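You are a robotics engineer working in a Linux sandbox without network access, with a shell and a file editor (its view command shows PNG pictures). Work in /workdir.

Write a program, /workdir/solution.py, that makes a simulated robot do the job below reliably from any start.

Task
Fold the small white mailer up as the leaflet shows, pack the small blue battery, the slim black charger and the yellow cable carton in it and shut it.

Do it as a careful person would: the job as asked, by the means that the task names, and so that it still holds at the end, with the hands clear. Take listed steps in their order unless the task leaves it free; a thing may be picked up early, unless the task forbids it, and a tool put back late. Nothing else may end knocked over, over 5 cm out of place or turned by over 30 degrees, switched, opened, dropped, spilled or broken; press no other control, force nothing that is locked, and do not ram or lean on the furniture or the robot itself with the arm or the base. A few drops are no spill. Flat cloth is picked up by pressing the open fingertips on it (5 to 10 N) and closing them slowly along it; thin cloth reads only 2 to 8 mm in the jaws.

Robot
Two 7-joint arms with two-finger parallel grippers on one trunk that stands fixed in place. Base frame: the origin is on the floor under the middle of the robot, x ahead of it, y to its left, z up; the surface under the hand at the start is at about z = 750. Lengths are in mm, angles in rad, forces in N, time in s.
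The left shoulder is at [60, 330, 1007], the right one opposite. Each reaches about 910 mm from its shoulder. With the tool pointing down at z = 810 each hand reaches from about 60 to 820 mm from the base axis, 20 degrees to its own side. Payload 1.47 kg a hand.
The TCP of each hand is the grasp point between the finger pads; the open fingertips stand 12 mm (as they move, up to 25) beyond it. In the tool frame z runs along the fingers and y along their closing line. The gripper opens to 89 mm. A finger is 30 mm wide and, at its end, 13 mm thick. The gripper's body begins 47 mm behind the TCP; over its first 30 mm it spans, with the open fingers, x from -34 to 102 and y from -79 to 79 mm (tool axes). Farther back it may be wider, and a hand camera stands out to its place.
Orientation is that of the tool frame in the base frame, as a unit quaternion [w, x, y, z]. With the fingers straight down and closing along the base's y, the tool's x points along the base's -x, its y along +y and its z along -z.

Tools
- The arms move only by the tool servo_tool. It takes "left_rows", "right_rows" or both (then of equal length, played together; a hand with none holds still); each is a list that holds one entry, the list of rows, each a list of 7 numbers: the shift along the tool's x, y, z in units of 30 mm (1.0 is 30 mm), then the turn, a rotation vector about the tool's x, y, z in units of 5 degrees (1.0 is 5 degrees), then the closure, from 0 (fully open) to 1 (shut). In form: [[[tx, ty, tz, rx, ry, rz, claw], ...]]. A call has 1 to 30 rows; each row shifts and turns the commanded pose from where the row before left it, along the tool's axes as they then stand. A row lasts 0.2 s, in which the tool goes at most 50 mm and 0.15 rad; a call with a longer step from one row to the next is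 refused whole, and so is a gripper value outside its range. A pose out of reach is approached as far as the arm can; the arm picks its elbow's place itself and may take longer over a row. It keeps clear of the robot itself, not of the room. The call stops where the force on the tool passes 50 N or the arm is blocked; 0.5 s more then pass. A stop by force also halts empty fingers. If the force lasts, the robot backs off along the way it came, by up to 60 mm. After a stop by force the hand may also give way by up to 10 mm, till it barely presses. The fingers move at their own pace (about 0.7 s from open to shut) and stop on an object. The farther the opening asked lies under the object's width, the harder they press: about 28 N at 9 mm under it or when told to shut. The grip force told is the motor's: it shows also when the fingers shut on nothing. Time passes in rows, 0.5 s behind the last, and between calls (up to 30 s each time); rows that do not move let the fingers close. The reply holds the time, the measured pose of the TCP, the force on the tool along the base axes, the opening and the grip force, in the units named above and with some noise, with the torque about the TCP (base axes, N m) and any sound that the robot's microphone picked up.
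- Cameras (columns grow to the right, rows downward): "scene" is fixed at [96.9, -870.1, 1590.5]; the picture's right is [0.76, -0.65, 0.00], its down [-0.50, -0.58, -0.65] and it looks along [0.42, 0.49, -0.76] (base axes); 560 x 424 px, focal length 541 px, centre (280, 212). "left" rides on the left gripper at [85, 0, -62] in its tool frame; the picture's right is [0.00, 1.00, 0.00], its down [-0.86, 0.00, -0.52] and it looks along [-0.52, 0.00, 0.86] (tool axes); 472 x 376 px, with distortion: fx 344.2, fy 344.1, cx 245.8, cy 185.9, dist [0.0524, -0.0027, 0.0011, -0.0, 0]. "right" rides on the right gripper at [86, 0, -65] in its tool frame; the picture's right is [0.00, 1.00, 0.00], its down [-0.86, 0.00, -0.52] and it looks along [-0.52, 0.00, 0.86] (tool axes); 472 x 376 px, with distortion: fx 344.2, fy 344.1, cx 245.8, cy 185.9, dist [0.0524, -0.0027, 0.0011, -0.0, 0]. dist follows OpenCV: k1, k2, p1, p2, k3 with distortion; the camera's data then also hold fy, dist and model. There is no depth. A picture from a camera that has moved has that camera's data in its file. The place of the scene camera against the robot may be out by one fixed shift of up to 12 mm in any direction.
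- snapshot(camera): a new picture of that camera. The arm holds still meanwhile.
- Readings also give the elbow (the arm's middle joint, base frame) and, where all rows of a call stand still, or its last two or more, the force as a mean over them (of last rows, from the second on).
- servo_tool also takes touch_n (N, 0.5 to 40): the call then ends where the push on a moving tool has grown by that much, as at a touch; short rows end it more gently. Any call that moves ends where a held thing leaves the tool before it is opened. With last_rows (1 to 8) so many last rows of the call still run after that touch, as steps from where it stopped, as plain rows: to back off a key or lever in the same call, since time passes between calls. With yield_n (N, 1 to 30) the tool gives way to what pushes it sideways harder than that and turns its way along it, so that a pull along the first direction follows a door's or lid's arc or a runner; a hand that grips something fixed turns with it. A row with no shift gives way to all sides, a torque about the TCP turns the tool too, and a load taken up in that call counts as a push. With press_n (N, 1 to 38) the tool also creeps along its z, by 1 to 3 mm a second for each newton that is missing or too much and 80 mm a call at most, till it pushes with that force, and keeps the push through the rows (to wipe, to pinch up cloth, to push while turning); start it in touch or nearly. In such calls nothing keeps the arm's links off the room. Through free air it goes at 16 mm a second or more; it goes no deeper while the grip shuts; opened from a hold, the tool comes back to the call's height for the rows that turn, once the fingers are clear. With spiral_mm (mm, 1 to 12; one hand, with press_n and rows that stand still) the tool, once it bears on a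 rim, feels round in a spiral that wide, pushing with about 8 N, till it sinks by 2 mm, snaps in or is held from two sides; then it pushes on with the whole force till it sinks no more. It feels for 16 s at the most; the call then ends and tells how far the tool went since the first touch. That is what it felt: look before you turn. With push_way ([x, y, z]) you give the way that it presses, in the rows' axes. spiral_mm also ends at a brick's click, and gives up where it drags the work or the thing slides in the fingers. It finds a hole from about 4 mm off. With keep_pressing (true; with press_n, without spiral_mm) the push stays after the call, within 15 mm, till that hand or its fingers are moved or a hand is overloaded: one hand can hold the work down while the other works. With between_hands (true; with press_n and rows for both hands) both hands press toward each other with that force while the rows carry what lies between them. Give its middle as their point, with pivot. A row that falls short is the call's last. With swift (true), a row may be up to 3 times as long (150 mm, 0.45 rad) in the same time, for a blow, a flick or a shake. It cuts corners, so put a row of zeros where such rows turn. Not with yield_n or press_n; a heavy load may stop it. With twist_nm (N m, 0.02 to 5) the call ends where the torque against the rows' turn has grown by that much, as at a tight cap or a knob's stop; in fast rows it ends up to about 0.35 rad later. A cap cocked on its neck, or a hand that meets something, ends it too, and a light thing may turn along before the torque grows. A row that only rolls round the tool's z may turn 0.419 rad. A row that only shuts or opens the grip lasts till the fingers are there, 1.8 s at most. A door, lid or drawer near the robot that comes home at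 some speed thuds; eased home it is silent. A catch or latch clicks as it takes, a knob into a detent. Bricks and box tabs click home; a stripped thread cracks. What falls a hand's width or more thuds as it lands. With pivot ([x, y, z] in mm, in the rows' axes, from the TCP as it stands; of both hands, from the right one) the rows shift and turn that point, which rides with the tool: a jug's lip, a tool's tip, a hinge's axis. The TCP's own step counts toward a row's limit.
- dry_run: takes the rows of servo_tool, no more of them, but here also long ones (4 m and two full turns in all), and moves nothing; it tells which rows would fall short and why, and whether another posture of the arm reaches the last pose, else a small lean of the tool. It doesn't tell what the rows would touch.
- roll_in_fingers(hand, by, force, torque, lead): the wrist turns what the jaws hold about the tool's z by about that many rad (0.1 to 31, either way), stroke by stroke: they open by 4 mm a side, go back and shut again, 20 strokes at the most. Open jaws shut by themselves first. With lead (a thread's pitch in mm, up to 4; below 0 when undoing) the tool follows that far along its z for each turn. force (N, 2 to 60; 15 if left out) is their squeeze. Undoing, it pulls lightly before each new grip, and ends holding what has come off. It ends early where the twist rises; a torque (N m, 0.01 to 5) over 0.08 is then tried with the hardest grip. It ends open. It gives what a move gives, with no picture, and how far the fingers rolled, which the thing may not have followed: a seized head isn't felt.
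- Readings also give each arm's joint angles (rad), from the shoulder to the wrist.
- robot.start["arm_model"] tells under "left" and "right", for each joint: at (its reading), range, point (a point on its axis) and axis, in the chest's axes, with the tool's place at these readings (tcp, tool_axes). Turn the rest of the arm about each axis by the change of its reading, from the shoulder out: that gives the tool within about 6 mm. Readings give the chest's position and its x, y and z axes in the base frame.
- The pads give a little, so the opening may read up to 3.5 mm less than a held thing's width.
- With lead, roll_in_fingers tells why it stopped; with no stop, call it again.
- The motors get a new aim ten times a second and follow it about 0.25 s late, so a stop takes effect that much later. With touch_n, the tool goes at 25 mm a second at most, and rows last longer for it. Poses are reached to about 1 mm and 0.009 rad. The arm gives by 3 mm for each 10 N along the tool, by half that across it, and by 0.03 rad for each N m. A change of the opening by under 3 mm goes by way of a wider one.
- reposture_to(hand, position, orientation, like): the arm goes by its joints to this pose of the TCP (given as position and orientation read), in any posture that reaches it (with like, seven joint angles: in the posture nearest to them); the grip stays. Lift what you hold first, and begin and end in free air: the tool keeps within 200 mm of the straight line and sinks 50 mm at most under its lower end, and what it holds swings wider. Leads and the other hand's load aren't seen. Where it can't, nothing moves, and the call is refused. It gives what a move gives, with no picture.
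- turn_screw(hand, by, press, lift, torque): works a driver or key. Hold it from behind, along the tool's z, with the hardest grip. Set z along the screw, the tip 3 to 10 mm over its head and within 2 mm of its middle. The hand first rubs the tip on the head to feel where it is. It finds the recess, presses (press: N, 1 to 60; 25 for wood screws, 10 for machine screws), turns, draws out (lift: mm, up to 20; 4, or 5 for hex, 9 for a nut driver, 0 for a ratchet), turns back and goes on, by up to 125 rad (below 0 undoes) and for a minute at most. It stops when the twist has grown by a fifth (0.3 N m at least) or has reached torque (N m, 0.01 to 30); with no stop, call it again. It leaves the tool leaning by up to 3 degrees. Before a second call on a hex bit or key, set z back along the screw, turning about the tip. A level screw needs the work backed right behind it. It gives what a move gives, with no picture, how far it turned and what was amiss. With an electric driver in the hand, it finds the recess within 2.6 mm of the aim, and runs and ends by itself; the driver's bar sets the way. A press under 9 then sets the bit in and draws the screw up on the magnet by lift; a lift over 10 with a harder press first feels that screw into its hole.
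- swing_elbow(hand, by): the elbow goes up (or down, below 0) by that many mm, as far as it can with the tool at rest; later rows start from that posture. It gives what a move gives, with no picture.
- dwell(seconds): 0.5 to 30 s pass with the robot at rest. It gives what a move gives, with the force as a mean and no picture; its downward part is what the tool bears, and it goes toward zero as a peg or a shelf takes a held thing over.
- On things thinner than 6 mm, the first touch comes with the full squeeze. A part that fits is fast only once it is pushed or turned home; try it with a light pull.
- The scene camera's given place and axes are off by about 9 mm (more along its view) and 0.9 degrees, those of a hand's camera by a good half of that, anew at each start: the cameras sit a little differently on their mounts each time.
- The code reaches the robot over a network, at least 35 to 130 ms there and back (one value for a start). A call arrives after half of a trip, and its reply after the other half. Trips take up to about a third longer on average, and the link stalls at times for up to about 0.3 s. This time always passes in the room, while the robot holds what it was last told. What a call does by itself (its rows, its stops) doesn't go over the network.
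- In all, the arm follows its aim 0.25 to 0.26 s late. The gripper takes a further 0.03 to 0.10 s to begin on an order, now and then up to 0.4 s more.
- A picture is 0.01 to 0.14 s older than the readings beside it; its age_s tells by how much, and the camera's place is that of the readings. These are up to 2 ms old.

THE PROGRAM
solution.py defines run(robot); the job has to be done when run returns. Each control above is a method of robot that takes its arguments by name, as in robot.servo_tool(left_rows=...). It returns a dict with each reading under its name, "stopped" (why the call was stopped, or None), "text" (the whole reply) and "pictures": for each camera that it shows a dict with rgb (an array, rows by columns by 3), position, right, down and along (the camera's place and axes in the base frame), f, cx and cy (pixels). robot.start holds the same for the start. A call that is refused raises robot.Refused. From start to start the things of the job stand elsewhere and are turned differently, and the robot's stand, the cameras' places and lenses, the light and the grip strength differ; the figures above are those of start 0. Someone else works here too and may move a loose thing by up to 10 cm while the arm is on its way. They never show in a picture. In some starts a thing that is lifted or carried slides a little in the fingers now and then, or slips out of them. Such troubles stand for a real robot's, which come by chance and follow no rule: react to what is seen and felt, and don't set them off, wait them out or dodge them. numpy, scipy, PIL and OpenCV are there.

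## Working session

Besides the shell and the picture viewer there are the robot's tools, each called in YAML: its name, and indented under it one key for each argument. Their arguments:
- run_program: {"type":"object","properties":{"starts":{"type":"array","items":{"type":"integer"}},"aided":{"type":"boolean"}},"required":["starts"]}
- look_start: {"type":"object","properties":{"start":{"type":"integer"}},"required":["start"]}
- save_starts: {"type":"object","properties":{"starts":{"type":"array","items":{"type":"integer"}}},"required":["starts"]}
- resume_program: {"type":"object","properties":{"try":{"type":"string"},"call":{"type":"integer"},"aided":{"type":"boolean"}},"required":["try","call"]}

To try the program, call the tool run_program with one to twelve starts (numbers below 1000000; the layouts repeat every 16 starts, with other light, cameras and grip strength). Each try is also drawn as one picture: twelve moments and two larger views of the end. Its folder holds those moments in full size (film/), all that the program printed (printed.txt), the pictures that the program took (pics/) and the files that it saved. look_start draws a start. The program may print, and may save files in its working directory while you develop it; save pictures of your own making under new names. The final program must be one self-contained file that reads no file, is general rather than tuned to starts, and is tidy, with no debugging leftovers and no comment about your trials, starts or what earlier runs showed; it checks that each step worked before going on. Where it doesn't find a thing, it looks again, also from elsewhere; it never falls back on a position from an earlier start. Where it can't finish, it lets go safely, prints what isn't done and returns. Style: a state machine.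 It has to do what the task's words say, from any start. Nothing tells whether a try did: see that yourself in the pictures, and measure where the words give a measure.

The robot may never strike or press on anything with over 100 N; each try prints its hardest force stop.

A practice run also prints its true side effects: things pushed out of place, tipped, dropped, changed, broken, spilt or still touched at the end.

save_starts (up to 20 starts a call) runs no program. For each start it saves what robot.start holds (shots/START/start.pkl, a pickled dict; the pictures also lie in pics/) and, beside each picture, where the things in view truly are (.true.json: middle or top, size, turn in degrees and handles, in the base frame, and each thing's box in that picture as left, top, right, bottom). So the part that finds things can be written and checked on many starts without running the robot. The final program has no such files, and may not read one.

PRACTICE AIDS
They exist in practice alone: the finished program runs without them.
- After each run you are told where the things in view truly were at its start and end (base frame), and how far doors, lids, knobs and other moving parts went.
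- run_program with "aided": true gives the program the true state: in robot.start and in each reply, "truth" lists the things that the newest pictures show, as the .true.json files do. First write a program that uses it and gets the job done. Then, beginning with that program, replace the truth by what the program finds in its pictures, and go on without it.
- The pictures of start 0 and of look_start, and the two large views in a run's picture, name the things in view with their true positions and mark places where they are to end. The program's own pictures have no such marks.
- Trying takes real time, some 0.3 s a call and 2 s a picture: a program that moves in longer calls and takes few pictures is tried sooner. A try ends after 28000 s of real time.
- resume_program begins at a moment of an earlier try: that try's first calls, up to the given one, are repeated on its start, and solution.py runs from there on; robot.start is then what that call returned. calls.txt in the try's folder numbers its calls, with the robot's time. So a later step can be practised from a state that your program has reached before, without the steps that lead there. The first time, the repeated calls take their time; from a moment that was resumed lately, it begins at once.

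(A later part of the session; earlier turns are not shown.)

```bash
cd /workdir; cat dev/last.sh dev/build.sh dev/mockall.sh
```

```text
#!/bin/bash
cd /workdir; date +%T; for d in $(ls -d runs/* | tail -${1:-1}); do echo $d; cut -c1-${2:-230} $d/log.txt; done
#!/bin/bash
cd /workdir/dev; cat "$@" > /workdir/solution.py; python3 -m py_compile /workdir/solution.py
#!/bin/bash
# usage: [STOP=..] mockall.sh starts...
cd /workdir; printf '%s\n' "$@" | xargs -P2 -I{} sh -c 'OMP_NUM_THREADS=1 OPENBLAS_NUM_THREADS=1 python3 dev/mock.py {} > /tmp/m{}.txt 2>&1'
for n in "$@"; do echo "--- $n"; grep -v "^The mailer" /tmp/m$n.txt | grep -vE "^[0-9]+ fold_front_wall (over|down) t[0-9]+ hh-?[0-9]+$|132 t[0-9]+ l:tf/body4$" | cut -c1-140; done
```

```bash
cd /workdir && sed -E 's/ (l|r)(fe|be|ow|iw|wt)=(8[5-9]|9[0-4])//g' runs/064_start14/log.txt | cut -c1-200
```

```text
== find the mailer cpu 1
   [8] look share 0.94 moved (0.0 0.0 0.0) at [480.0, -30.0, 297.0] {} err (1.1 0.0 -0.2)
edge 280.0 {'left': [-2.8, 1.9, 1.3, 2.5, -2.8, -0.1], 'right': [0.3, -1.9, 1.0, -3.8, 1.5, -1.7]}
== fold the front wall cpu 6
plan Plan(worker='left', side=-1, azimuth=150, lift=(90, 18, 0), pinch=180) [64. 92. 93. 71. 57. 14.]
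   [11] look share 0.78 moved (2.1 -0.9 -0.3) at [481.0, -32.0, 296.0] {} err (3.1 -0.9 -0.5)
[16] held t=36 l(-55 -44 179)F(-1 0 0) r(-2 17 8)F(0 -0 29)  M(-3 1 1) y1 t0
   [17] look share 0.71 moved (-1.8 0.4 0.4) at [480.0, -30.0, 297.0] {} err (1.3 -0.5 -0.1)
[19] push t=40 l(-22 -129 -0)F(-0 -1 -0) r(-0 17 8)F(-2 3 31)  M(-1 0 1) y0 t0
[20] push t=41 l(-22 -129 -0)F(-3 -2 3) r(-0 17 8)F(1 4 33)  M(-1 0 1) y0 t0
[21] push t=42 l(-22 -129 -0)F(-2 -8 4) r(-0 17 8)F(-1 3 32)  M(-1 0 1) y0 t0
[22] push t=43 l(-22 -129 0)F(-1 -11 0) r(-0 16 8)F(-0 7 31)  M(-1 0 1) y0 t0
[23] up t=44 l(-22 -128 4)F(-1 -13 -0) fw=4 M(-1 0 1) y0 t0
[24] up t=46 l(-22 -127 10)F(0 -15 0) fw=9 M(-1 0 1) y0 t0
[25] up t=47 l(-22 -125 22)F(0 -14 1) fw=20 M(-1 0 1) y0 t0
[26] up t=48 l(-22 -120 33)F(-4 -13 3) fw=31 M(-1 0 1) y0 t0
[27] up t=49 l(-22 -112 44)F(-3 -13 6) fw=44 M(-1 0 1) y0 t0
[28] up t=50 l(-22 -105 50)F(-6 -13 10) fw=52 M(-1 0 1) y0 t0
[30] behind t=52 l(-24 -135 9)F(1 -0 0) r(-0 17 8)F(1 6 33) fw=22 M(-1 0 1) y0 t0
[31] over t=56 l(-50 -33 40)F(1 -3 1) r(-0 17 8)F(0 7 33) fw=128 M(-1 0 1) y0 t0
[32] down t=57 l(-48 -33 36)F(-4 -6 13) r(-0 16 8)F(-0 9 31) fw=131 M(-1 0 1) y0 t0
[33] down t=58 l(-47 -33 34)F(-7 -8 21) r(-0 16 8)F(0 9 31) fw=132 M(-1 0 1) y0 t0
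[35] rest t=62 l(-40 -101 80)F(-0 0 0) r(18 28 85)F(-1 0 -0) fw=72 M(-1 -2 2) y-1 t0
== break the back crease cpu 9
plan Plan(worker='left', side=-1, azimuth=150, lift=(90, 18, 0), pinch=180) [65. 92. 93. 71. 56. 14.]
   [38] look share 0.82 moved (-0.2 -0.9 -0.3) at [479.0, -31.0, 297.0] {'front': 80} err (1.2 0.9 0.6)
[41] pinched t=74 l(-49 -52 7)F(0 -0 0)w3.8 fw=88 M(-2 -0 2) y-1 t0
[47] reverse t=84 l(-50 -15 93)F(-6 -10 5)w3.4 r(32 78 9)F(-2 3 24) bw=48 fw=43 row=3 M(-2 17 40) y-1 t48
[49] let go t=87 l(-49 -50 15)F(-6 -0 15)w2.8 r(68 89 140)F(0 1 -1) bw=16 fw=90 M(-1 1 1) y-1 t0
== carry the blank cpu 11
[51] lifted t=92 l(-51 -53 54)F(-0 0 -0)w2.8 bw=16 fw=56 M(-3 -1 25) y0 t18
[54] carried t=95 l(-48 -51 14)F(-2 -2 13)w2.8 bw=17 fw=90 M(-1 -0 1) y0 t0
[55] released t=98 l(-48 -60 101)F(1 -0 -0)w42.0 bw=17 fw=72 M(-3 6 17) y-1 t17
== fold the back wall cpu 11
   [59] look share 0.23 moved (-0.5 -4.6 -0.5) at [346.0, -46.0, 269.0] {'front': 80, 'back': -1, 'lid': 1} err (2.4 -10.8 0.5)
TROUBLE the mailer is not where it was
[59] trouble t=108 l(-91 57 215)F(0 -0 1) r(221 -0 145)F(1 0 -0) fw=72 M(-3 6 17) y-1 t17
== fold the back wall cpu 12
   [70] look share 0.70 moved (0.0 0.0 0.0) at [356.0, -45.0, 269.0] {'front': 80, 'back': 0, 'lid': -1} err (1.2 -0.8 0.5)
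edge 280.0 {'left': [-2.8, 1.9, 1.3, 2.5, -2.8, -0.1], 'right': [0.3, -1.9, 1.0, -3.8, 1.5, -1.7]}
   [73] look share 0.58 moved (1.3 -1.3 0.1) at [355.0, -46.0, 270.0] {'front': 80, 'back': 0, 'lid': 0} err (2.5 -2.1 0.6)
   [79] look share 0.79 moved (0.3 -0.6 0.1) at [354.0, -47.0, 270.0] {'front': 88, 'back': 15, 'lid': 2} err (2.7 0.3 0.7)
[81] behind t=158 l(12 296 42)F(-0 1 0) r(156 1 8)F(-4 1 26) bw=16 fw=72 M(-3 -0 2) y-1 t0
[82] 118 t=162 l(9 -21 168)F(0 -0 -0) r(156 0 8)F(-2 -0 27) bw=111 fw=72 l=9 tf=3 M(-2 -4 2) y0 t0
[83] 132 t=164 l(9 31 44)F(-0 2 1) r(156 0 8)F(-1 -1 28) bw=129 fw=72 M(-2 -4 1) y0 t0
[84] down t=165 l(10 25 39)F(-0 4 3) r(156 0 8)F(-1 -0 28) bw=136 fw=72 M(-2 -4 1) y1 t0
[85] down t=166 l(10 23 36)F(-2 5 8) r(156 0 8)F(-2 0 27) bw=140 fw=72 lbe=-6 rbe=-6 M(-2 -5 1) y1 t0
[86] down t=168 l(11 21 34)F(-4 4 13) r(156 0 8)F(-1 -1 27) bw=143 fw=72 lbe=-12 rbe=-12 M(-2 -5 1) y1 t0
[87] down t=169 l(11 20 32)F(-6 4 17) r(156 0 8)F(-2 0 27) bw=146 fw=72 lbe=-19 rbe=-19 M(-2 -5 1) y1 t0
[88] down t=170 l(11 19 30)F(-7 3 21) r(156 0 8)F(-0 0 28) bw=148 fw=72 lbe=-25 rbe=-25 M(-2 -5 1) y1 t0
[89] down t=171 l(11 18 28)F(-7 2 25) r(156 0 8)F(-1 -0 27) bw=150 fw=72 lbe=-31 rbe=-31 M(-2 -5 1) y1 t0
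[90] down t=172 l(11 17 26)F(-8 -0 27) r(156 0 8)F(-2 1 26) bw=152 fw=71 lbe=-40 rbe=-40 M(-2 -5 1) y1 t0
[91] 118 t=175 l(10 -21 170)F(-1 1 -0) r(156 0 8)F(-1 1 27) bw=116 fw=70 rbe=-17 M(-2 -5 2) y1 t0
[93] rest t=179 l(-99 70 251)F(-0 0 0) r(195 2 121)F(1 0 -0) bw=87 fw=70 rbe=-17 M(-2 -5 1) y0 t0
== fold the right ears cpu 18
   [98] look share 0.82 moved (-0.8 -3.5 1.2) at [351.0, -46.0, 271.0] {'front': 88, 'back': 87, 'lid': 1} err (0.9 1.8 0.9)
[101] pinched t=197 l(-40 -53 31)F(0 -0 3)w2.8 bw=83 fw=85 lbe=-17 M(-1 1 1) y0 t0
[104] held t=200 l(-40 -53 31)F(-1 1 16)w2.8 r(99 -2 189)F(-0 0 1) bw=82 fw=84 lbe=-17 M(-1 2 1) y0 t0
   [105] look share 0.72 moved (-1.1 5.3 -0.6) at [356.0, -44.0, 270.0] {'front': 88, 'back': 84, 'lid': 0} err (0.1 3.8 -0.7)
[109] behind t=206 l(-38 -59 31)F(-1 -1 16)w2.8 r(117 -90 26)F(-0 0 -0) bw=82 fw=84 lbe=-17 M(-0 -4 2) y1 t0
[110] round t=210 l(-39 -59 31)F(-1 0 14)w2.8 r(63 -36 27)F(2 1 -1) bw=82 fw=84 lbe=-17 rbe=-17 rfe=161 M(-1 -4 1) y1 t0
[111] rest t=212 l(-39 -59 31)F(-2 0 16)w2.8 r(146 -22 26)F(-0 -0 -0) bw=82 fw=84 lbe=-17 rbe=-17 rfe=82 M(-1 -4 2) y1 t0
[111] ear t=212 l(-39 -59 31)F(-2 0 16)w2.8 r(146 -22 26)F(-0 -0 -0) bw=82 fw=84 lbe=-17 rbe=-17 rfe=82 M(-1 -4 2) y1 t0
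[113] behind t=215 l(-38 -59 30)F(-1 0 16)w2.8 r(123 89 31)F(-0 0 0) bw=82 fw=85 lbe=-17 rbe=-17 rfe=82 M(-0 -4 2) y1 t0
[114] round t=219 l(-39 -58 30)F(-3 -0 17)w3.2 r(54 48 26)F(3 -4 1) bw=47 fw=84 rbe=172 rfe=82 M(-2 -3 1) y2 t0
[115] rest t=222 l(-38 -59 30)F(-2 -1 15)w3.2 r(143 20 27)F(0 -1 -1) bw=64 fw=85 rfe=64 M(-0 -6 2) y-0 t0
[115] ear t=222 l(-38 -59 30)F(-2 -1 15)w3.2 r(143 20 27)F(0 -1 -1) bw=64 fw=85 rfe=64 M(-0 -6 2) y-0 t0
== fold the left ears cpu 20
[116] released t=224 l(-39 -61 100)F(-0 -0 -1)w41.9 bw=66 fw=72 rfe=64 M(-2 1 1) y-0 t0
   [123] look share 0.74 moved (-4.9 0.4 -0.1) at [355.0, -38.0, 270.0] {'front': 83, 'back': 64, 'lid': 0} err (-2.4 -0.6 0.3)
[126] pinched t=242 r(50 -52 7)F(-0 0 0)w2.8 bw=67 fw=86 rfe=64 M(2 1 2) y-0 t0
[129] held t=246 l(-100 -3 189)F(0 0 0) r(49 -52 7)F(2 -4 19)w2.8 bw=67 fw=85 rfe=64 M(2 1 2) y-0 t0
   [130] look share 0.73 moved (3.9 1.5 0.2) at [357.0, -42.0, 270.0] {'front': 83, 'back': 68, 'lid': -2} err (1.5 0.9 0.4)
[134] behind t=252 l(-117 -90 27)F(0 0 -0) r(45 -53 6)F(1 -4 17)w2.8 bw=67 fw=85 rfe=64 M(-2 -1 2) y-0 t0
[135] round t=256 l(-63 -35 25)F(-2 2 -1) r(45 -53 6)F(2 -2 17)w2.8 bw=67 fw=85 lbe=-12 lfe=172 rfe=64 M(-2 -1 2) y-0 t0
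[136] rest t=259 l(-147 -21 26)F(0 -1 -1) r(45 -53 6)F(4 -3 18)w2.8 bw=67 fw=85 lbe=-12 rfe=64 M(-2 -1 1) y-0 t0
[136] ear t=259 l(-147 -21 26)F(0 -1 -1) r(45 -53 6)F(4 -3 18)w2.8 bw=67 fw=85 lbe=-12 rfe=64 M(-2 -1 1) y-0 t0
[138] behind t=262 l(-122 90 30)F(-2 0 0) r(45 -53 6)F(2 -3 15)w2.8 bw=75 fw=85 lbe=-11 rfe=64 M(-1 -1 1) y-0 t0
[139] round t=266 l(-54 49 27)F(-2 -3 1) r(45 -52 6)F(1 -0 14)w3.3 bw=52 fw=85 lbe=172 rfe=64 M(-0 1 1) y-1 t0
[140] rest t=268 l(-145 19 26)F(0 0 0) r(45 -53 5)F(-0 -0 13)w3.3 fw=85 rfe=64 M(-0 -0 2) y-0 t0
[140] ear t=268 l(-145 19 26)F(0 0 0) r(45 -53 5)F(-0 -0 13)w3.3 fw=85 rfe=64 M(-0 -0 2) y-0 t0
== fold the left side cpu 22
[143] held t=272 l(-99 -3 191)F(0 -1 1) r(45 -53 5)F(-0 -3 12)w2.9 bw=65 fw=85 rfe=64 M(-1 -2 1) y-0 t0
   [144] look share 0.90 moved (0.5 -1.2 -0.1) at [356.0, -42.0, 270.0] {'front': 83, 'back': 65, 'lid': 1} err (1.9 0.4 0.3)
   [145] look share 0.86 moved (-0.2 0.8 0.1) at [357.0, -42.0, 270.0] {'front': 83, 'back': 65, 'lid': 1} err (1.6 1.1 0.4)
   stands out left front ear 1029 0.0 1026.0
   stands out left back ear 2016 0.0 2016.0
[147] stood t=277 l(-168 89 104)F(-0 -0 0) r(46 -53 4)F(1 -1 12)w2.9 bw=87 fw=85 rfe=64 M(-1 -1 2) y-0 t0
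[148] aloft t=279 l(-254 -18 17)F(1 0 -0) r(48 -53 11)F(-0 0 0)w2.9 bw=85 fw=86 rfe=64 row=10 M(1 -1 16) y-0 t10
[150] lifted t=283 l(-196 -20 41)F(-1 -0 -0) r(46 -53 5)F(1 0 0)w2.9 bw=84 fw=85 liw=6 low=22 lwt=7 rfe=64 M(0 -1 2) y-0 t0
[152] raised t=286 l(-90 -21 95)F(-2 -0 -1) r(46 -53 4)F(-2 1 12)w2.9 bw=84 fw=85 liw=6 lwt=7 rfe=64 M(-1 -1 2) y-0 t0
[153] turned t=290 l(-98 -12 98)F(-0 1 -0) r(46 -53 4)F(0 4 11)w3.5 bw=84 fw=85 liw=4 lwt=5 rfe=64 M(-1 -2 2) y-0 t0
[154] opened t=292 l(-79 -19 74)F(-1 2 1)w47.9 r(47 -54 4)F(1 0 11)w2.8 bw=84 fw=85 liw=10 lwt=51 rfe=64 M(0 -2 2) y-0 t0
[155] over t=295 l(-67 -12 42)F(0 -1 2)w47.9 r(47 -54 4)F(-2 2 10)w2.8 bw=84 fw=85 liw=24 rfe=64 M(0 -2 2) y-0 t0
[156] low t=296 l(-71 -12 10)F(-1 -1 3)w41.8 r(47 -54 4)F(-1 1 12)w2.8 bw=85 fw=85 liw=56 lwt=95 rfe=64 M(0 -2 1) y-0 t0
[157] squeezed t=299 l(-85 -12 10)F(1 -0 -3)w9.0 r(47 -54 4)F(1 -1 15)w2.8 bw=85 fw=85 liw=110 lwt=71 rfe=64 M(0 -2 2) y-0 t0
[160] press t=304 l(-84 -7 67)F(1 -0 2) r(47 -54 4)F(-2 -1 12)w2.8 fw=85 liw=99 lwt=80 rfe=64 M(0 -2 1) y-0 t0
   ODD 161 ['heard: click'] 
[161] press t=305 l(-83 -8 66)F(-0 -3 7) r(47 -54 4)F(-1 -0 13)w2.8 fw=85 liw=96 lwt=83 rfe=64 M(0 -2 1) y-0 t0
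[162] press t=306 l(-83 -8 65)F(-3 -6 17) r(47 -54 4)F(-2 -1 13)w2.8 fw=85 rfe=64 M(0 -2 1) y-0 t0
== fold the right side cpu 23
[164] released t=310 r(49 -58 99)F(-0 -1 0)w41.8 fw=86 rfe=64 M(4 3 1) y2 t0
   [171] look share 0.68 moved (5.2 3.8 0.9) at [360.0, -50.0, 271.0] {'front': 85, 'back': 86, 'lid': 1} err (1.5 0.7 -0.8)
[174] pinched t=332 l(-49 -53 8)F(-0 -1 2)w3.0 bw=85 fw=86 rfe=64 M(-2 -1 2) y-0 t0
[177] held t=335 l(-49 -53 8)F(2 -1 15)w3.0 r(97 -4 190)F(-1 -1 -0) bw=85 fw=86 rfe=64 M(-1 -1 2) y-0 t0
   [178] look share 0.79 moved (-1.1 0.4 -0.0) at [360.0, -49.0, 271.0] {'front': 85, 'back': 86, 'lid': 0} err (0.3 1.8 0.2)
   [179] look share 0.78 moved (0.2 -0.1 -0.0) at [360.0, -50.0, 271.0] {'front': 85, 'back': 86, 'lid': 0} err (0.6 1.7 0.2)
   stands out right front ear 822 782.0 2.0
TROUBLE the right front ear still stands out
[179] trouble t=335 l(-48 -53 8)F(2 -1 15)w3.0 r(98 -5 190)F(-1 -1 -0) bw=85 fw=86 rfe=64 M(-1 -2 2) y-0 t0
[180] released t=339 l(-51 -62 99)F(0 0 -0)w41.8 bw=85 fw=86 M(-2 -2 1) y-0 t0
== fold the right side cpu 25
   [185] look share 0.64 moved (-0.9 -0.6 -0.2) at [359.0, -49.0, 271.0] {'front': 86, 'back': 86, 'lid': 0} err (0.7 1.0 0.1)
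[188] pinched t=352 l(-49 -53 9)F(0 -0 -0)w2.8 bw=85 fw=86 rfe=64 M(0 -1 2) y-0 t0
[191] held t=355 l(-49 -53 9)F(-1 -1 13)w2.8 r(99 -2 190)F(-1 -0 0) bw=85 fw=86 rfe=64 M(1 -1 2) y-0 t0
   [192] look share 0.78 moved (0.7 0.7 -0.3) at [359.0, -49.0, 271.0] {'front': 86, 'back': 86, 'lid': 0} err (-0.1 1.5 -0.2)
   [193] look share 0.78 moved (0.0 -0.1 0.0) at [359.0, -49.0, 271.0] {'front': 86, 'back': 86, 'lid': 0} err (-0.1 1.4 -0.2)
   stands out right front ear 0 0.0 0.0
   stands out right back ear 646 0.0 646.0
[194] aloft t=358 l(-51 -55 16)F(-0 1 -1)w2.8 r(255 -20 18)F(-1 -0 -1) bw=85 fw=86 rfe=64 M(-1 -3 17) y0 t10
[196] lifted t=361 l(-49 -55 10)F(-1 -1 3)w2.8 r(196 -20 43)F(1 0 -1) bw=85 fw=85 rfe=64 riw=11 row=18 rwt=13 M(0 -2 3) y0 t1
[198] raised t=364 l(-49 -54 9)F(2 0 12)w3.1 r(91 -19 94)F(0 1 -0) fw=85 rfe=66 row=4 M(-0 -1 2) y0 t0
[199] turned t=368 l(-51 -54 9)F(0 1 10)w2.9 r(97 -12 100)F(0 -1 0) bw=85 fw=86 rfe=66 M(-2 -2 2) y0 t0
[200] opened t=371 l(-51 -54 9)F(-0 -0 11)w2.9 r(77 -19 74)F(-0 1 1)w47.3 fw=86 rfe=66 row=4 rwt=41 M(-2 -2 2) y0 t0
[201] over t=373 l(-51 -54 8)F(0 0 10)w2.9 r(67 -12 43)F(0 -1 0)w47.3 fw=86 rfe=83 row=4 rwt=41 M(-2 -2 2) y0 t0
[202] low t=375 l(-51 -54 8)F(-2 0 13)w2.9 r(70 -12 10)F(0 0 -1)w41.1 bw=85 fw=86 rfe=84 row=4 rwt=41 M(-2 -2 2) y0 t0
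[203] squeezed t=378 l(-50 -54 8)F(1 0 10)w2.9 r(85 -11 10)F(-3 -0 -1)w2.9 fw=86 row=4 rwt=41 M(-0 -1 2) y0 t0
TROUBLE the side wall was not in the fingers
[204] trouble t=380 l(-51 -55 8)F(-0 0 10)w2.9 r(83 -11 84)F(-1 1 1)w29.9 fw=86 rfe=82 row=4 M(-2 -2 2) y0 t0
[205] released t=383 l(-51 -62 100)F(-0 1 1)w41.7 fw=86 rfe=82 row=4 M(-1 -1 1) y0 t0
== fold the right side cpu 28
   [213] look share 0.66 moved (-1.1 -0.6 -0.2) at [356.0, -47.0, 271.0] {'front': 86, 'back': 85, 'lid': 1} err (0.2 0.5 -0.5)
[216] pinched t=402 l(-51 -53 8)F(-0 -0 -0)w3.1 bw=85 fw=86 rfe=82 M(1 -0 2) y0 t0
[219] held t=405 l(-51 -53 8)F(-2 -0 14)w3.1 r(98 -3 191)F(-1 0 -0) bw=85 fw=85 rfe=82 M(1 -0 2) y0 t0
   [220] look share 0.68 moved (4.7 -4.3 3.0) at [352.0, -52.0, 274.0] {'front': 86, 'back': 85, 'lid': 1} err (3.6 -4.0 2.5)
   [221] look share 0.68 moved (0.3 -0.4 0.1) at [352.0, -52.0, 274.0] {'front': 86, 'back': 85, 'lid': 2} err (3.9 -4.4 2.7)
   stands out right front ear 0 0.0 0.0
   stands out right back ear 669 0.0 669.0
[222] aloft t=409 l(-60 -45 14)F(-0 -0 0)w3.1 r(256 -20 18)F(0 1 -0) bw=85 fw=85 rfe=82 rwt=38 M(-5 4 17) y-4 t10
[224] lifted t=412 l(-58 -45 8)F(-1 -1 0)w3.1 r(194 -20 42)F(0 0 -1) bw=85 fw=86 rfe=82 row=7 rwt=42 M(-4 5 2) y-3 t0
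[226] raised t=415 l(-58 -45 8)F(1 -1 14)w3.1 r(91 -20 94)F(0 0 -0) fw=85 rfe=82 row=4 M(-4 4 2) y-3 t0
[227] turned t=419 l(-59 -45 8)F(0 -0 16)w3.1 r(95 -12 100)F(0 -0 0) fw=85 rfe=82 row=4 M(-4 4 2) y-3 t0
[228] opened t=422 l(-59 -45 8)F(-0 -2 16)w3.1 r(78 -19 74)F(1 -0 -0)w48.0 fw=85 rfe=82 row=4 M(-4 4 2) y-3 t0
[229] over t=424 l(-58 -45 8)F(0 -2 17)w3.1 r(67 -12 42)F(0 0 -0)w48.0 fw=85 rfe=82 row=4 rwt=42 M(-4 4 2) y-3 t0
[230] low t=425 l(-58 -45 8)F(0 -0 13)w3.1 r(69 -12 9)F(0 0 0)w40.8 bw=85 fw=85 rfe=82 row=4 rwt=42 M(-4 4 2) y-3 t0
[231] squeezed t=428 l(-56 -45 8)F(6 -1 12)w3.1 r(82 -12 11)F(-8 0 -1)w2.9 fw=85 row=4 rwt=42 M(-1 4 2) y-3 t0
TROUBLE the side wall was not in the fingers
[232] trouble t=430 l(-58 -45 7)F(2 0 13)w3.1 r(79 -13 83)F(-1 -0 0)w29.9 fw=85 rfe=82 row=4 M(-3 4 2) y-3 t0
[233] released t=433 l(-51 -60 98)F(1 -1 -0)w42.3 fw=85 rfe=82 row=4 M(-1 3 1) y-1 t0
```

```bash
cd /workdir && for s in 7 0; do echo "#### $s"; grep -vE "^\[[0-9]+\] (push|up) " runs/064_start$s/log.txt | cut -c1-170 | head -48; done
```

```text
#### 7
== find the mailer cpu 1
   [8] look share 0.94 moved (0.0 0.0 0.0) at [343.0, 126.0, 241.0] {} err (1.2 1.5 0.4)
edge 494.0 {'left': [-0.6, 1.9, -5.8, -3.8, 1.4, -1.6], 'right': [1.3, -4.2, 8.2, -3.6, -2.7, -2.1]}
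== fold the front wall cpu 6
plan Plan(worker='right', side=1, azimuth=150, lift=(270, 6, 15), pinch=180) [141.  29.  92.  47.  27.  25.]
   [13] look share 0.75 moved (-3.4 -1.0 0.0) at [343.0, 130.0, 241.0] {} err (-2.2 0.4 0.4)
[18] held t=42 l(4 18 9)F(-2 -1 27) r(57 -96 177)F(-0 1 -0)  M(2 -0 1) y-0 t0
   [19] look share 0.57 moved (-0.4 -0.0 0.1) at [344.0, 130.0, 242.0] {} err (-2.6 0.4 0.6)
[32] behind t=58 l(5 19 8)F(-1 5 34) r(21 -138 11)F(1 -1 -1) fw=21 M(3 -0 1) y-1 t0
[33] over t=62 l(5 19 8)F(0 5 34) r(50 -35 43)F(-1 -3 1) fw=129 M(3 -0 1) y-1 t0
[34] down t=63 l(5 19 8)F(1 6 33) r(48 -34 37)F(2 -3 11) fw=133 M(3 -0 1) y-1 t0
[35] down t=64 l(5 19 8)F(0 6 34) r(46 -34 35)F(4 -7 16) fw=134 M(3 -0 1) y-1 t0
[36] down t=66 l(5 19 8)F(-0 8 32) r(45 -35 32)F(4 -7 22) fw=136 M(3 -0 1) y-1 t0
   ODD 38 ['stopped in row 2 (left hand): the force on the tool passed its limit at 50 N (the readings are from after the stop); the commanded pose is now the mea'] 
TROUBLE the arm stopped (stopped in row 2 (left hand): the force on the tool passed its limit at 50 N (the readings are from after the stop); the commanded pose is now th
[38] trouble t=69 l(4 17 9)F(-0 -0 0) r(35 -105 80)F(0 -0 0) fw=81 M(2 -2 1) y0 t0
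== fold the front wall cpu 9
plan Plan(worker='right', side=1, azimuth=150, lift=(270, 6, 15), pinch=180) [141.  29.  93.  45.  26.  25.]
   [43] look share 0.75 moved (-0.2 -1.8 0.1) at [342.0, 131.0, 242.0] {'front': 71} err (-2.4 0.0 -0.3)
[48] held t=83 l(5 17 8)F(-2 -0 28) r(53 -96 177)F(0 -1 -1) fw=79 M(2 0 1) y0 t0
   [49] look share 0.65 moved (-0.6 -0.7 0.1) at [342.0, 132.0, 242.0] {'front': 74} err (-3.0 -0.7 -0.2)
[50] behind t=85 l(5 17 8)F(-1 0 29) r(20 -137 11)F(-1 1 1) fw=79 M(3 1 1) y0 t0
[51] over t=89 l(5 17 8)F(-1 2 27) r(51 -33 43)F(-0 -1 0) fw=130 M(3 1 1) y0 t0
[52] down t=90 l(5 17 8)F(-2 1 28) r(48 -34 37)F(1 -4 11) fw=132 M(3 1 1) y0 t0
[53] down t=91 l(5 17 8)F(-2 2 27) r(47 -35 35)F(2 -6 16) fw=133 M(3 1 1) y0 t0
[54] down t=92 l(5 17 8)F(-0 4 28) r(46 -34 31)F(3 -8 19) fw=138 lfe=-3 rfe=-3 M(3 1 1) y0 t0
[55] down t=94 l(6 18 8)F(-0 0 27) r(46 -30 26)F(4 -3 17) fw=146 lfe=-23 rfe=-23 M(3 1 1) y0 t0
[57] rest t=97 l(-15 33 84)F(0 -0 0) r(35 -104 81)F(0 0 0) fw=83 lfe=-9 rfe=-9 M(4 1 2) y0 t0
== break the back crease cpu 11
plan Plan(worker='right', side=1, azimuth=150, lift=(270, 6, 15), pinch=180) [141.  28.  94.  42.  26.  25.]
   [60] look share 0.63 moved (3.4 4.0 0.3) at [344.0, 127.0, 242.0] {'front': 80} err (-0.4 2.8 0.1)
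[63] pinched t=110 r(51 -51 7)F(0 -0 2)w2.7 fw=90 lfe=-9 rfe=-9 M(1 1 2) y-0 t0
[69] reverse t=120 l(-34 77 9)F(0 1 24) r(51 -9 89)F(1 1 -6)w2.8 bw=53 fw=37 lfe=-9 rfe=-9 M(1 21 43) y-0 t53
[71] let go t=123 l(-70 91 145)F(0 -0 -1) r(51 -50 7)F(-1 0 0)w2.9 bw=19 fw=90 lfe=-9 rfe=-9 M(0 2 2) y-0 t0
== carry the blank cpu 14
[73] lifted t=127 r(50 -52 54)F(0 -0 -0)w2.9 bw=18 fw=53 lfe=-9 rfe=-9 M(0 -3 31) y-0 t21
[76] carried t=132 r(47 -57 7)F(-1 -10 3)w6.8 bw=5 fw=91 lfe=-9 rfe=-9 M(-11 -14 2) y9 t0
[77] released t=135 r(50 -60 99)F(0 -0 -0)w42.0 bw=13 fw=81 lfe=-9 rfe=-9 M(-9 -8 6) y9 t5
== fold the back wall cpu 14
   [82] look share 0.38 moved (-6.1 -8.6 10.2) at [549.0, 100.0, 280.0] {'front': 81, 'back': 8, 'lid': -2} err (2.2 -1.2 1.2)
TROUBLE the mailer is not where it was
[82] trouble t=144 l(-90 57 215)F(-0 -0 0) r(220 0 146)F(1 -1 -0) bw=13 fw=81 lfe=-9 rfe=-9 M(-9 -8 6) y9 t5
== fold the back wall cpu 15
   [93] look share 0.74 moved (0.0 0.0 0.0) at [552.0, 102.0, 280.0] {'front': 83, 'back': 8, 'lid': 0} err (0.5 1.6 0.6)
edge 494.0 {'left': [-0.6, 1.9, -5.8, -3.8, 1.4, -1.6], 'right': [1.3, -4.2, 8.2, -3.6, -2.7, -2.1]}
   [96] look share 0.51 moved (-1.1 -2.3 -0.1) at [549.0, 102.0, 280.0] {'front': 83, 'back': 4, 'lid': 3} err (-0.6 -0.7 0.5)
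TROUBLE the mailer is not where it was
[96] trouble t=180 l(-90 56 216)F(-0 -0 -0) r(220 0 146)F(0 -0 0) fw=81 lfe=-9 rfe=-9 M(-1 -2 6) y-1 t5
#### 0
== find the mailer cpu 1
   [8] look share 0.95 moved (0.0 0.0 0.0) at [432.0, -14.0, 238.0] {} err (-0.1 -0.9 0.0)
edge 280.0 {'left': [-2.2, 0.9, -12.2, -4.5, 1.2, -2.4], 'right': [3.8, -0.1, 2.3, -4.4, 1.5, -2.5]}
== fold the front wall cpu 6
plan Plan(worker='right', side=1, azimuth=150, lift=(90, 18, 0), pinch=180) [78. 77. 77. 28. 59. 20.]
   [11] look share 0.80 moved (1.6 -1.0 0.3) at [431.0, -15.0, 238.0] {} err (1.5 -1.9 0.4)
[16] held t=36 l(5 18 8)F(1 -2 31) r(51 -42 176)F(0 1 0)  M(-2 2 1) y-0 t0
   [17] look share 0.68 moved (0.1 2.0 0.0) at [432.0, -16.0, 238.0] {} err (1.6 0.1 0.4)
[29] behind t=51 l(4 17 8)F(0 6 31) r(24 -135 7)F(-0 1 -0) fw=21 M(-2 -0 1) y-0 t0
[30] over t=54 l(5 16 8)F(-0 5 30) r(50 -33 40)F(0 -3 2) fw=128 M(-2 -0 1) y-0 t0
[31] down t=56 l(4 16 8)F(0 6 31) r(49 -32 36)F(3 -5 15) fw=131 M(-2 -0 1) y-0 t0
[32] down t=57 l(4 16 8)F(-0 8 29) r(47 -33 34)F(8 -8 21) fw=132 M(-2 -0 1) y-0 t0
[34] rest t=61 l(-15 31 84)F(-0 0 -0) r(39 -101 78)F(-0 -0 -1) fw=72 M(-1 -2 2) y1 t0
== break the back crease cpu 8
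plan Plan(worker='right', side=1, azimuth=150, lift=(90, 18, 0), pinch=180) [78. 76. 76. 28. 60. 21.]
   [37] look share 0.90 moved (-0.3 0.4 0.2) at [433.0, -16.0, 239.0] {'front': 86} err (1.2 2.7 -0.4)
[40] pinched t=72 r(48 -52 8)F(0 0 0)w3.2 fw=89 M(-1 -0 2) y-1 t0
[46] reverse t=82 l(-33 76 8)F(1 -2 25) r(49 -10 90)F(-1 1 -7)w3.2 bw=53 fw=37 M(-0 21 43) y0 t53
[48] let go t=86 l(-73 90 141)F(-0 -1 0) r(48 -51 8)F(0 -0 1)w2.9 bw=20 fw=89 M(-2 0 2) y-1 t1
== carry the blank cpu 10
[50] lifted t=90 r(47 -54 55)F(-0 1 -0)w2.9 bw=19 fw=52 M(-2 -5 31) y0 t22
[53] carried t=94 r(48 -52 8)F(0 -0 1)w2.9 bw=19 fw=90 M(-1 -1 2) y0 t0
[54] released t=97 r(51 -57 102)F(-0 0 0)w42.1 bw=19 fw=72 M(2 4 19) y0 t19
== fold the back wall cpu 10
   [60] look share 0.33 moved (3.6 -2.5 1.4) at [347.0, -38.0, 271.0] {'front': 84, 'back': -3, 'lid': 4} err (1.8 -6.8 1.4)
TROUBLE the mailer is not where it was
[60] trouble t=107 l(-86 54 216)F(-0 0 -0) r(219 -1 146)F(-0 -1 -0) fw=72 M(2 4 19) y0 t19
== fold the back wall cpu 11
   [71] look share 0.69 moved (0.0 0.0 0.0) at [355.0, -35.0, 270.0] {'front': 91, 'back': 1, 'lid': -2} err (-1.0 1.0 -0.0)
edge 280.0 {'left': [-2.2, 0.9, -12.2, -4.5, 1.2, -2.4], 'right': [3.8, -0.1, 2.3, -4.4, 1.5, -2.5]}
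   [74] look share 0.69 moved (0.8 -3.3 0.2) at [352.0, -36.0, 270.0] {'front': 91, 'back': -2, 'lid': 2} err (-0.3 -2.3 0.2)
   [80] look share 0.84 moved (1.4 -1.2 -0.1) at [350.0, -37.0, 270.0] {'front': 94, 'back': 16, 'lid': 2} err (0.1 -0.5 0.1)
[82] behind t=157 l(10 292 48)F(-0 -0 0) r(154 1 9)F(-1 1 26) bw=18 fw=72 M(-0 1 2) y-0 t0
[83] 118 t=161 l(9 -19 170)F(-0 1 1) r(154 1 9)F(-1 -1 25) bw=110 fw=72 l=9 tf=3 M(-0 -2 2) y1 t0
[84] 132 t=163 l(9 32 43)F(-1 2 1) r(154 1 9)F(1 -2 27) bw=130 fw=72 M(-0 -2 1) y1 t0
[85] down t=164 l(9 27 39)F(-0 5 4) r(154 1 9)F(0 1 26) bw=137 fw=72 M(-0 -2 1) y1 t0
[86] down t=165 l(10 25 36)F(-3 6 9) r(154 1 9)F(-1 -1 26) bw=140 fw=72 lbe=-7 rbe=-7 M(-0 -2 1) y1 t0
[87] down t=167 l(10 23 34)F(-5 5 13) r(154 1 9)F(0 -0 26) bw=144 fw=72 lbe=-14 rbe=-14 M(-0 -2 1) y1 t0
[88] down t=168 l(10 21 31)F(-7 4 19) r(154 1 9)F(1 -1 26) bw=147 fw=72 lbe=-21 rbe=-21 M(-0 -2 1) y1 t0
[89] down t=169 l(10 20 29)F(-8 5 20) r(154 1 9)F(-0 0 26) bw=149 fw=72 lbe=-28 rbe=-28 M(-0 -2 1) y1 t0
[90] down t=170 l(10 19 28)F(-7 3 25) r(154 1 9)F(0 -1 24) bw=151 fw=72 lbe=-35 rbe=-35 M(-0 -2 1) y1 t0
[91] down t=171 l(10 17 25)F(-10 1 27) r(155 1 9)F(1 -0 25) bw=155 fw=67 lbe=-48 rbe=-48 M(-0 -2 1) y1 t0
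[92] 118 t=174 l(8 -21 167)F(-0 0 1) r(154 1 9)F(-1 -1 26) bw=116 fw=65 rbe=-22 M(-0 -2 1) y1 t0
[94] rest t=179 l(-99 72 250)F(-0 0 -0) r(198 5 121)F(-0 1 -0) bw=88 lbe=-22 rbe=-22 M(-0 -3 2) y1 t0
== fold the right ears cpu 16
   [99] look share 0.62 moved (-0.4 -2.4 1.3) at [348.0, -37.0, 271.0] {'front': 90, 'back': 90, 'lid': 0} err (-0.3 1.1 0.4)
[102] pinched t=197 l(-38 -54 30)F(-1 -1 7)w2.8 bw=85 fw=85 lbe=-22 M(0 -0 1) y-0 t0
[105] held t=200 l(-38 -54 30)F(-0 -3 15)w3.2 r(102 -5 191)F(1 1 -1) bw=84 fw=85 lbe=-22 M(0 -0 2) y1 t0
```

```bash
cd /workdir && ls runs/064_start*/ | head -60; sed -n 30,45p runs/064_start7/calls.txt | cut -c1-200
```

```text
runs/064_start0/:
calls.txt
film.png
log.txt
printed.txt
solution.py

runs/064_start1/:
calls.txt
film.png
log.txt
printed.txt
solution.py

runs/064_start14/:
calls.txt
film.png
log.txt
printed.txt
solution.py

runs/064_start7/:
calls.txt
film.png
log.txt
printed.txt
solution.py

runs/064_start8/:
calls.txt
film.png
log.txt
printed.txt
solution.py

runs/064_start9/:
calls.txt
film.png
log.txt
printed.txt
solution.py
30 55.9 s servo_tool
31 56.9 s servo_tool
32 58.4 s servo_tool
33 61.8 s servo_tool
34 63.0 s servo_tool
35 64.2 s servo_tool
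36 65.5 s servo_tool
37 67.7 s servo_tool
38 68.6 s servo_tool
39 70.4 s servo_tool
40 72.0 s servo_tool
41 74.1 s servo_tool
42 75.4 s servo_tool
43 75.5 s snapshot
44 77.3 s servo_tool
45 78.1 s servo_tool
```

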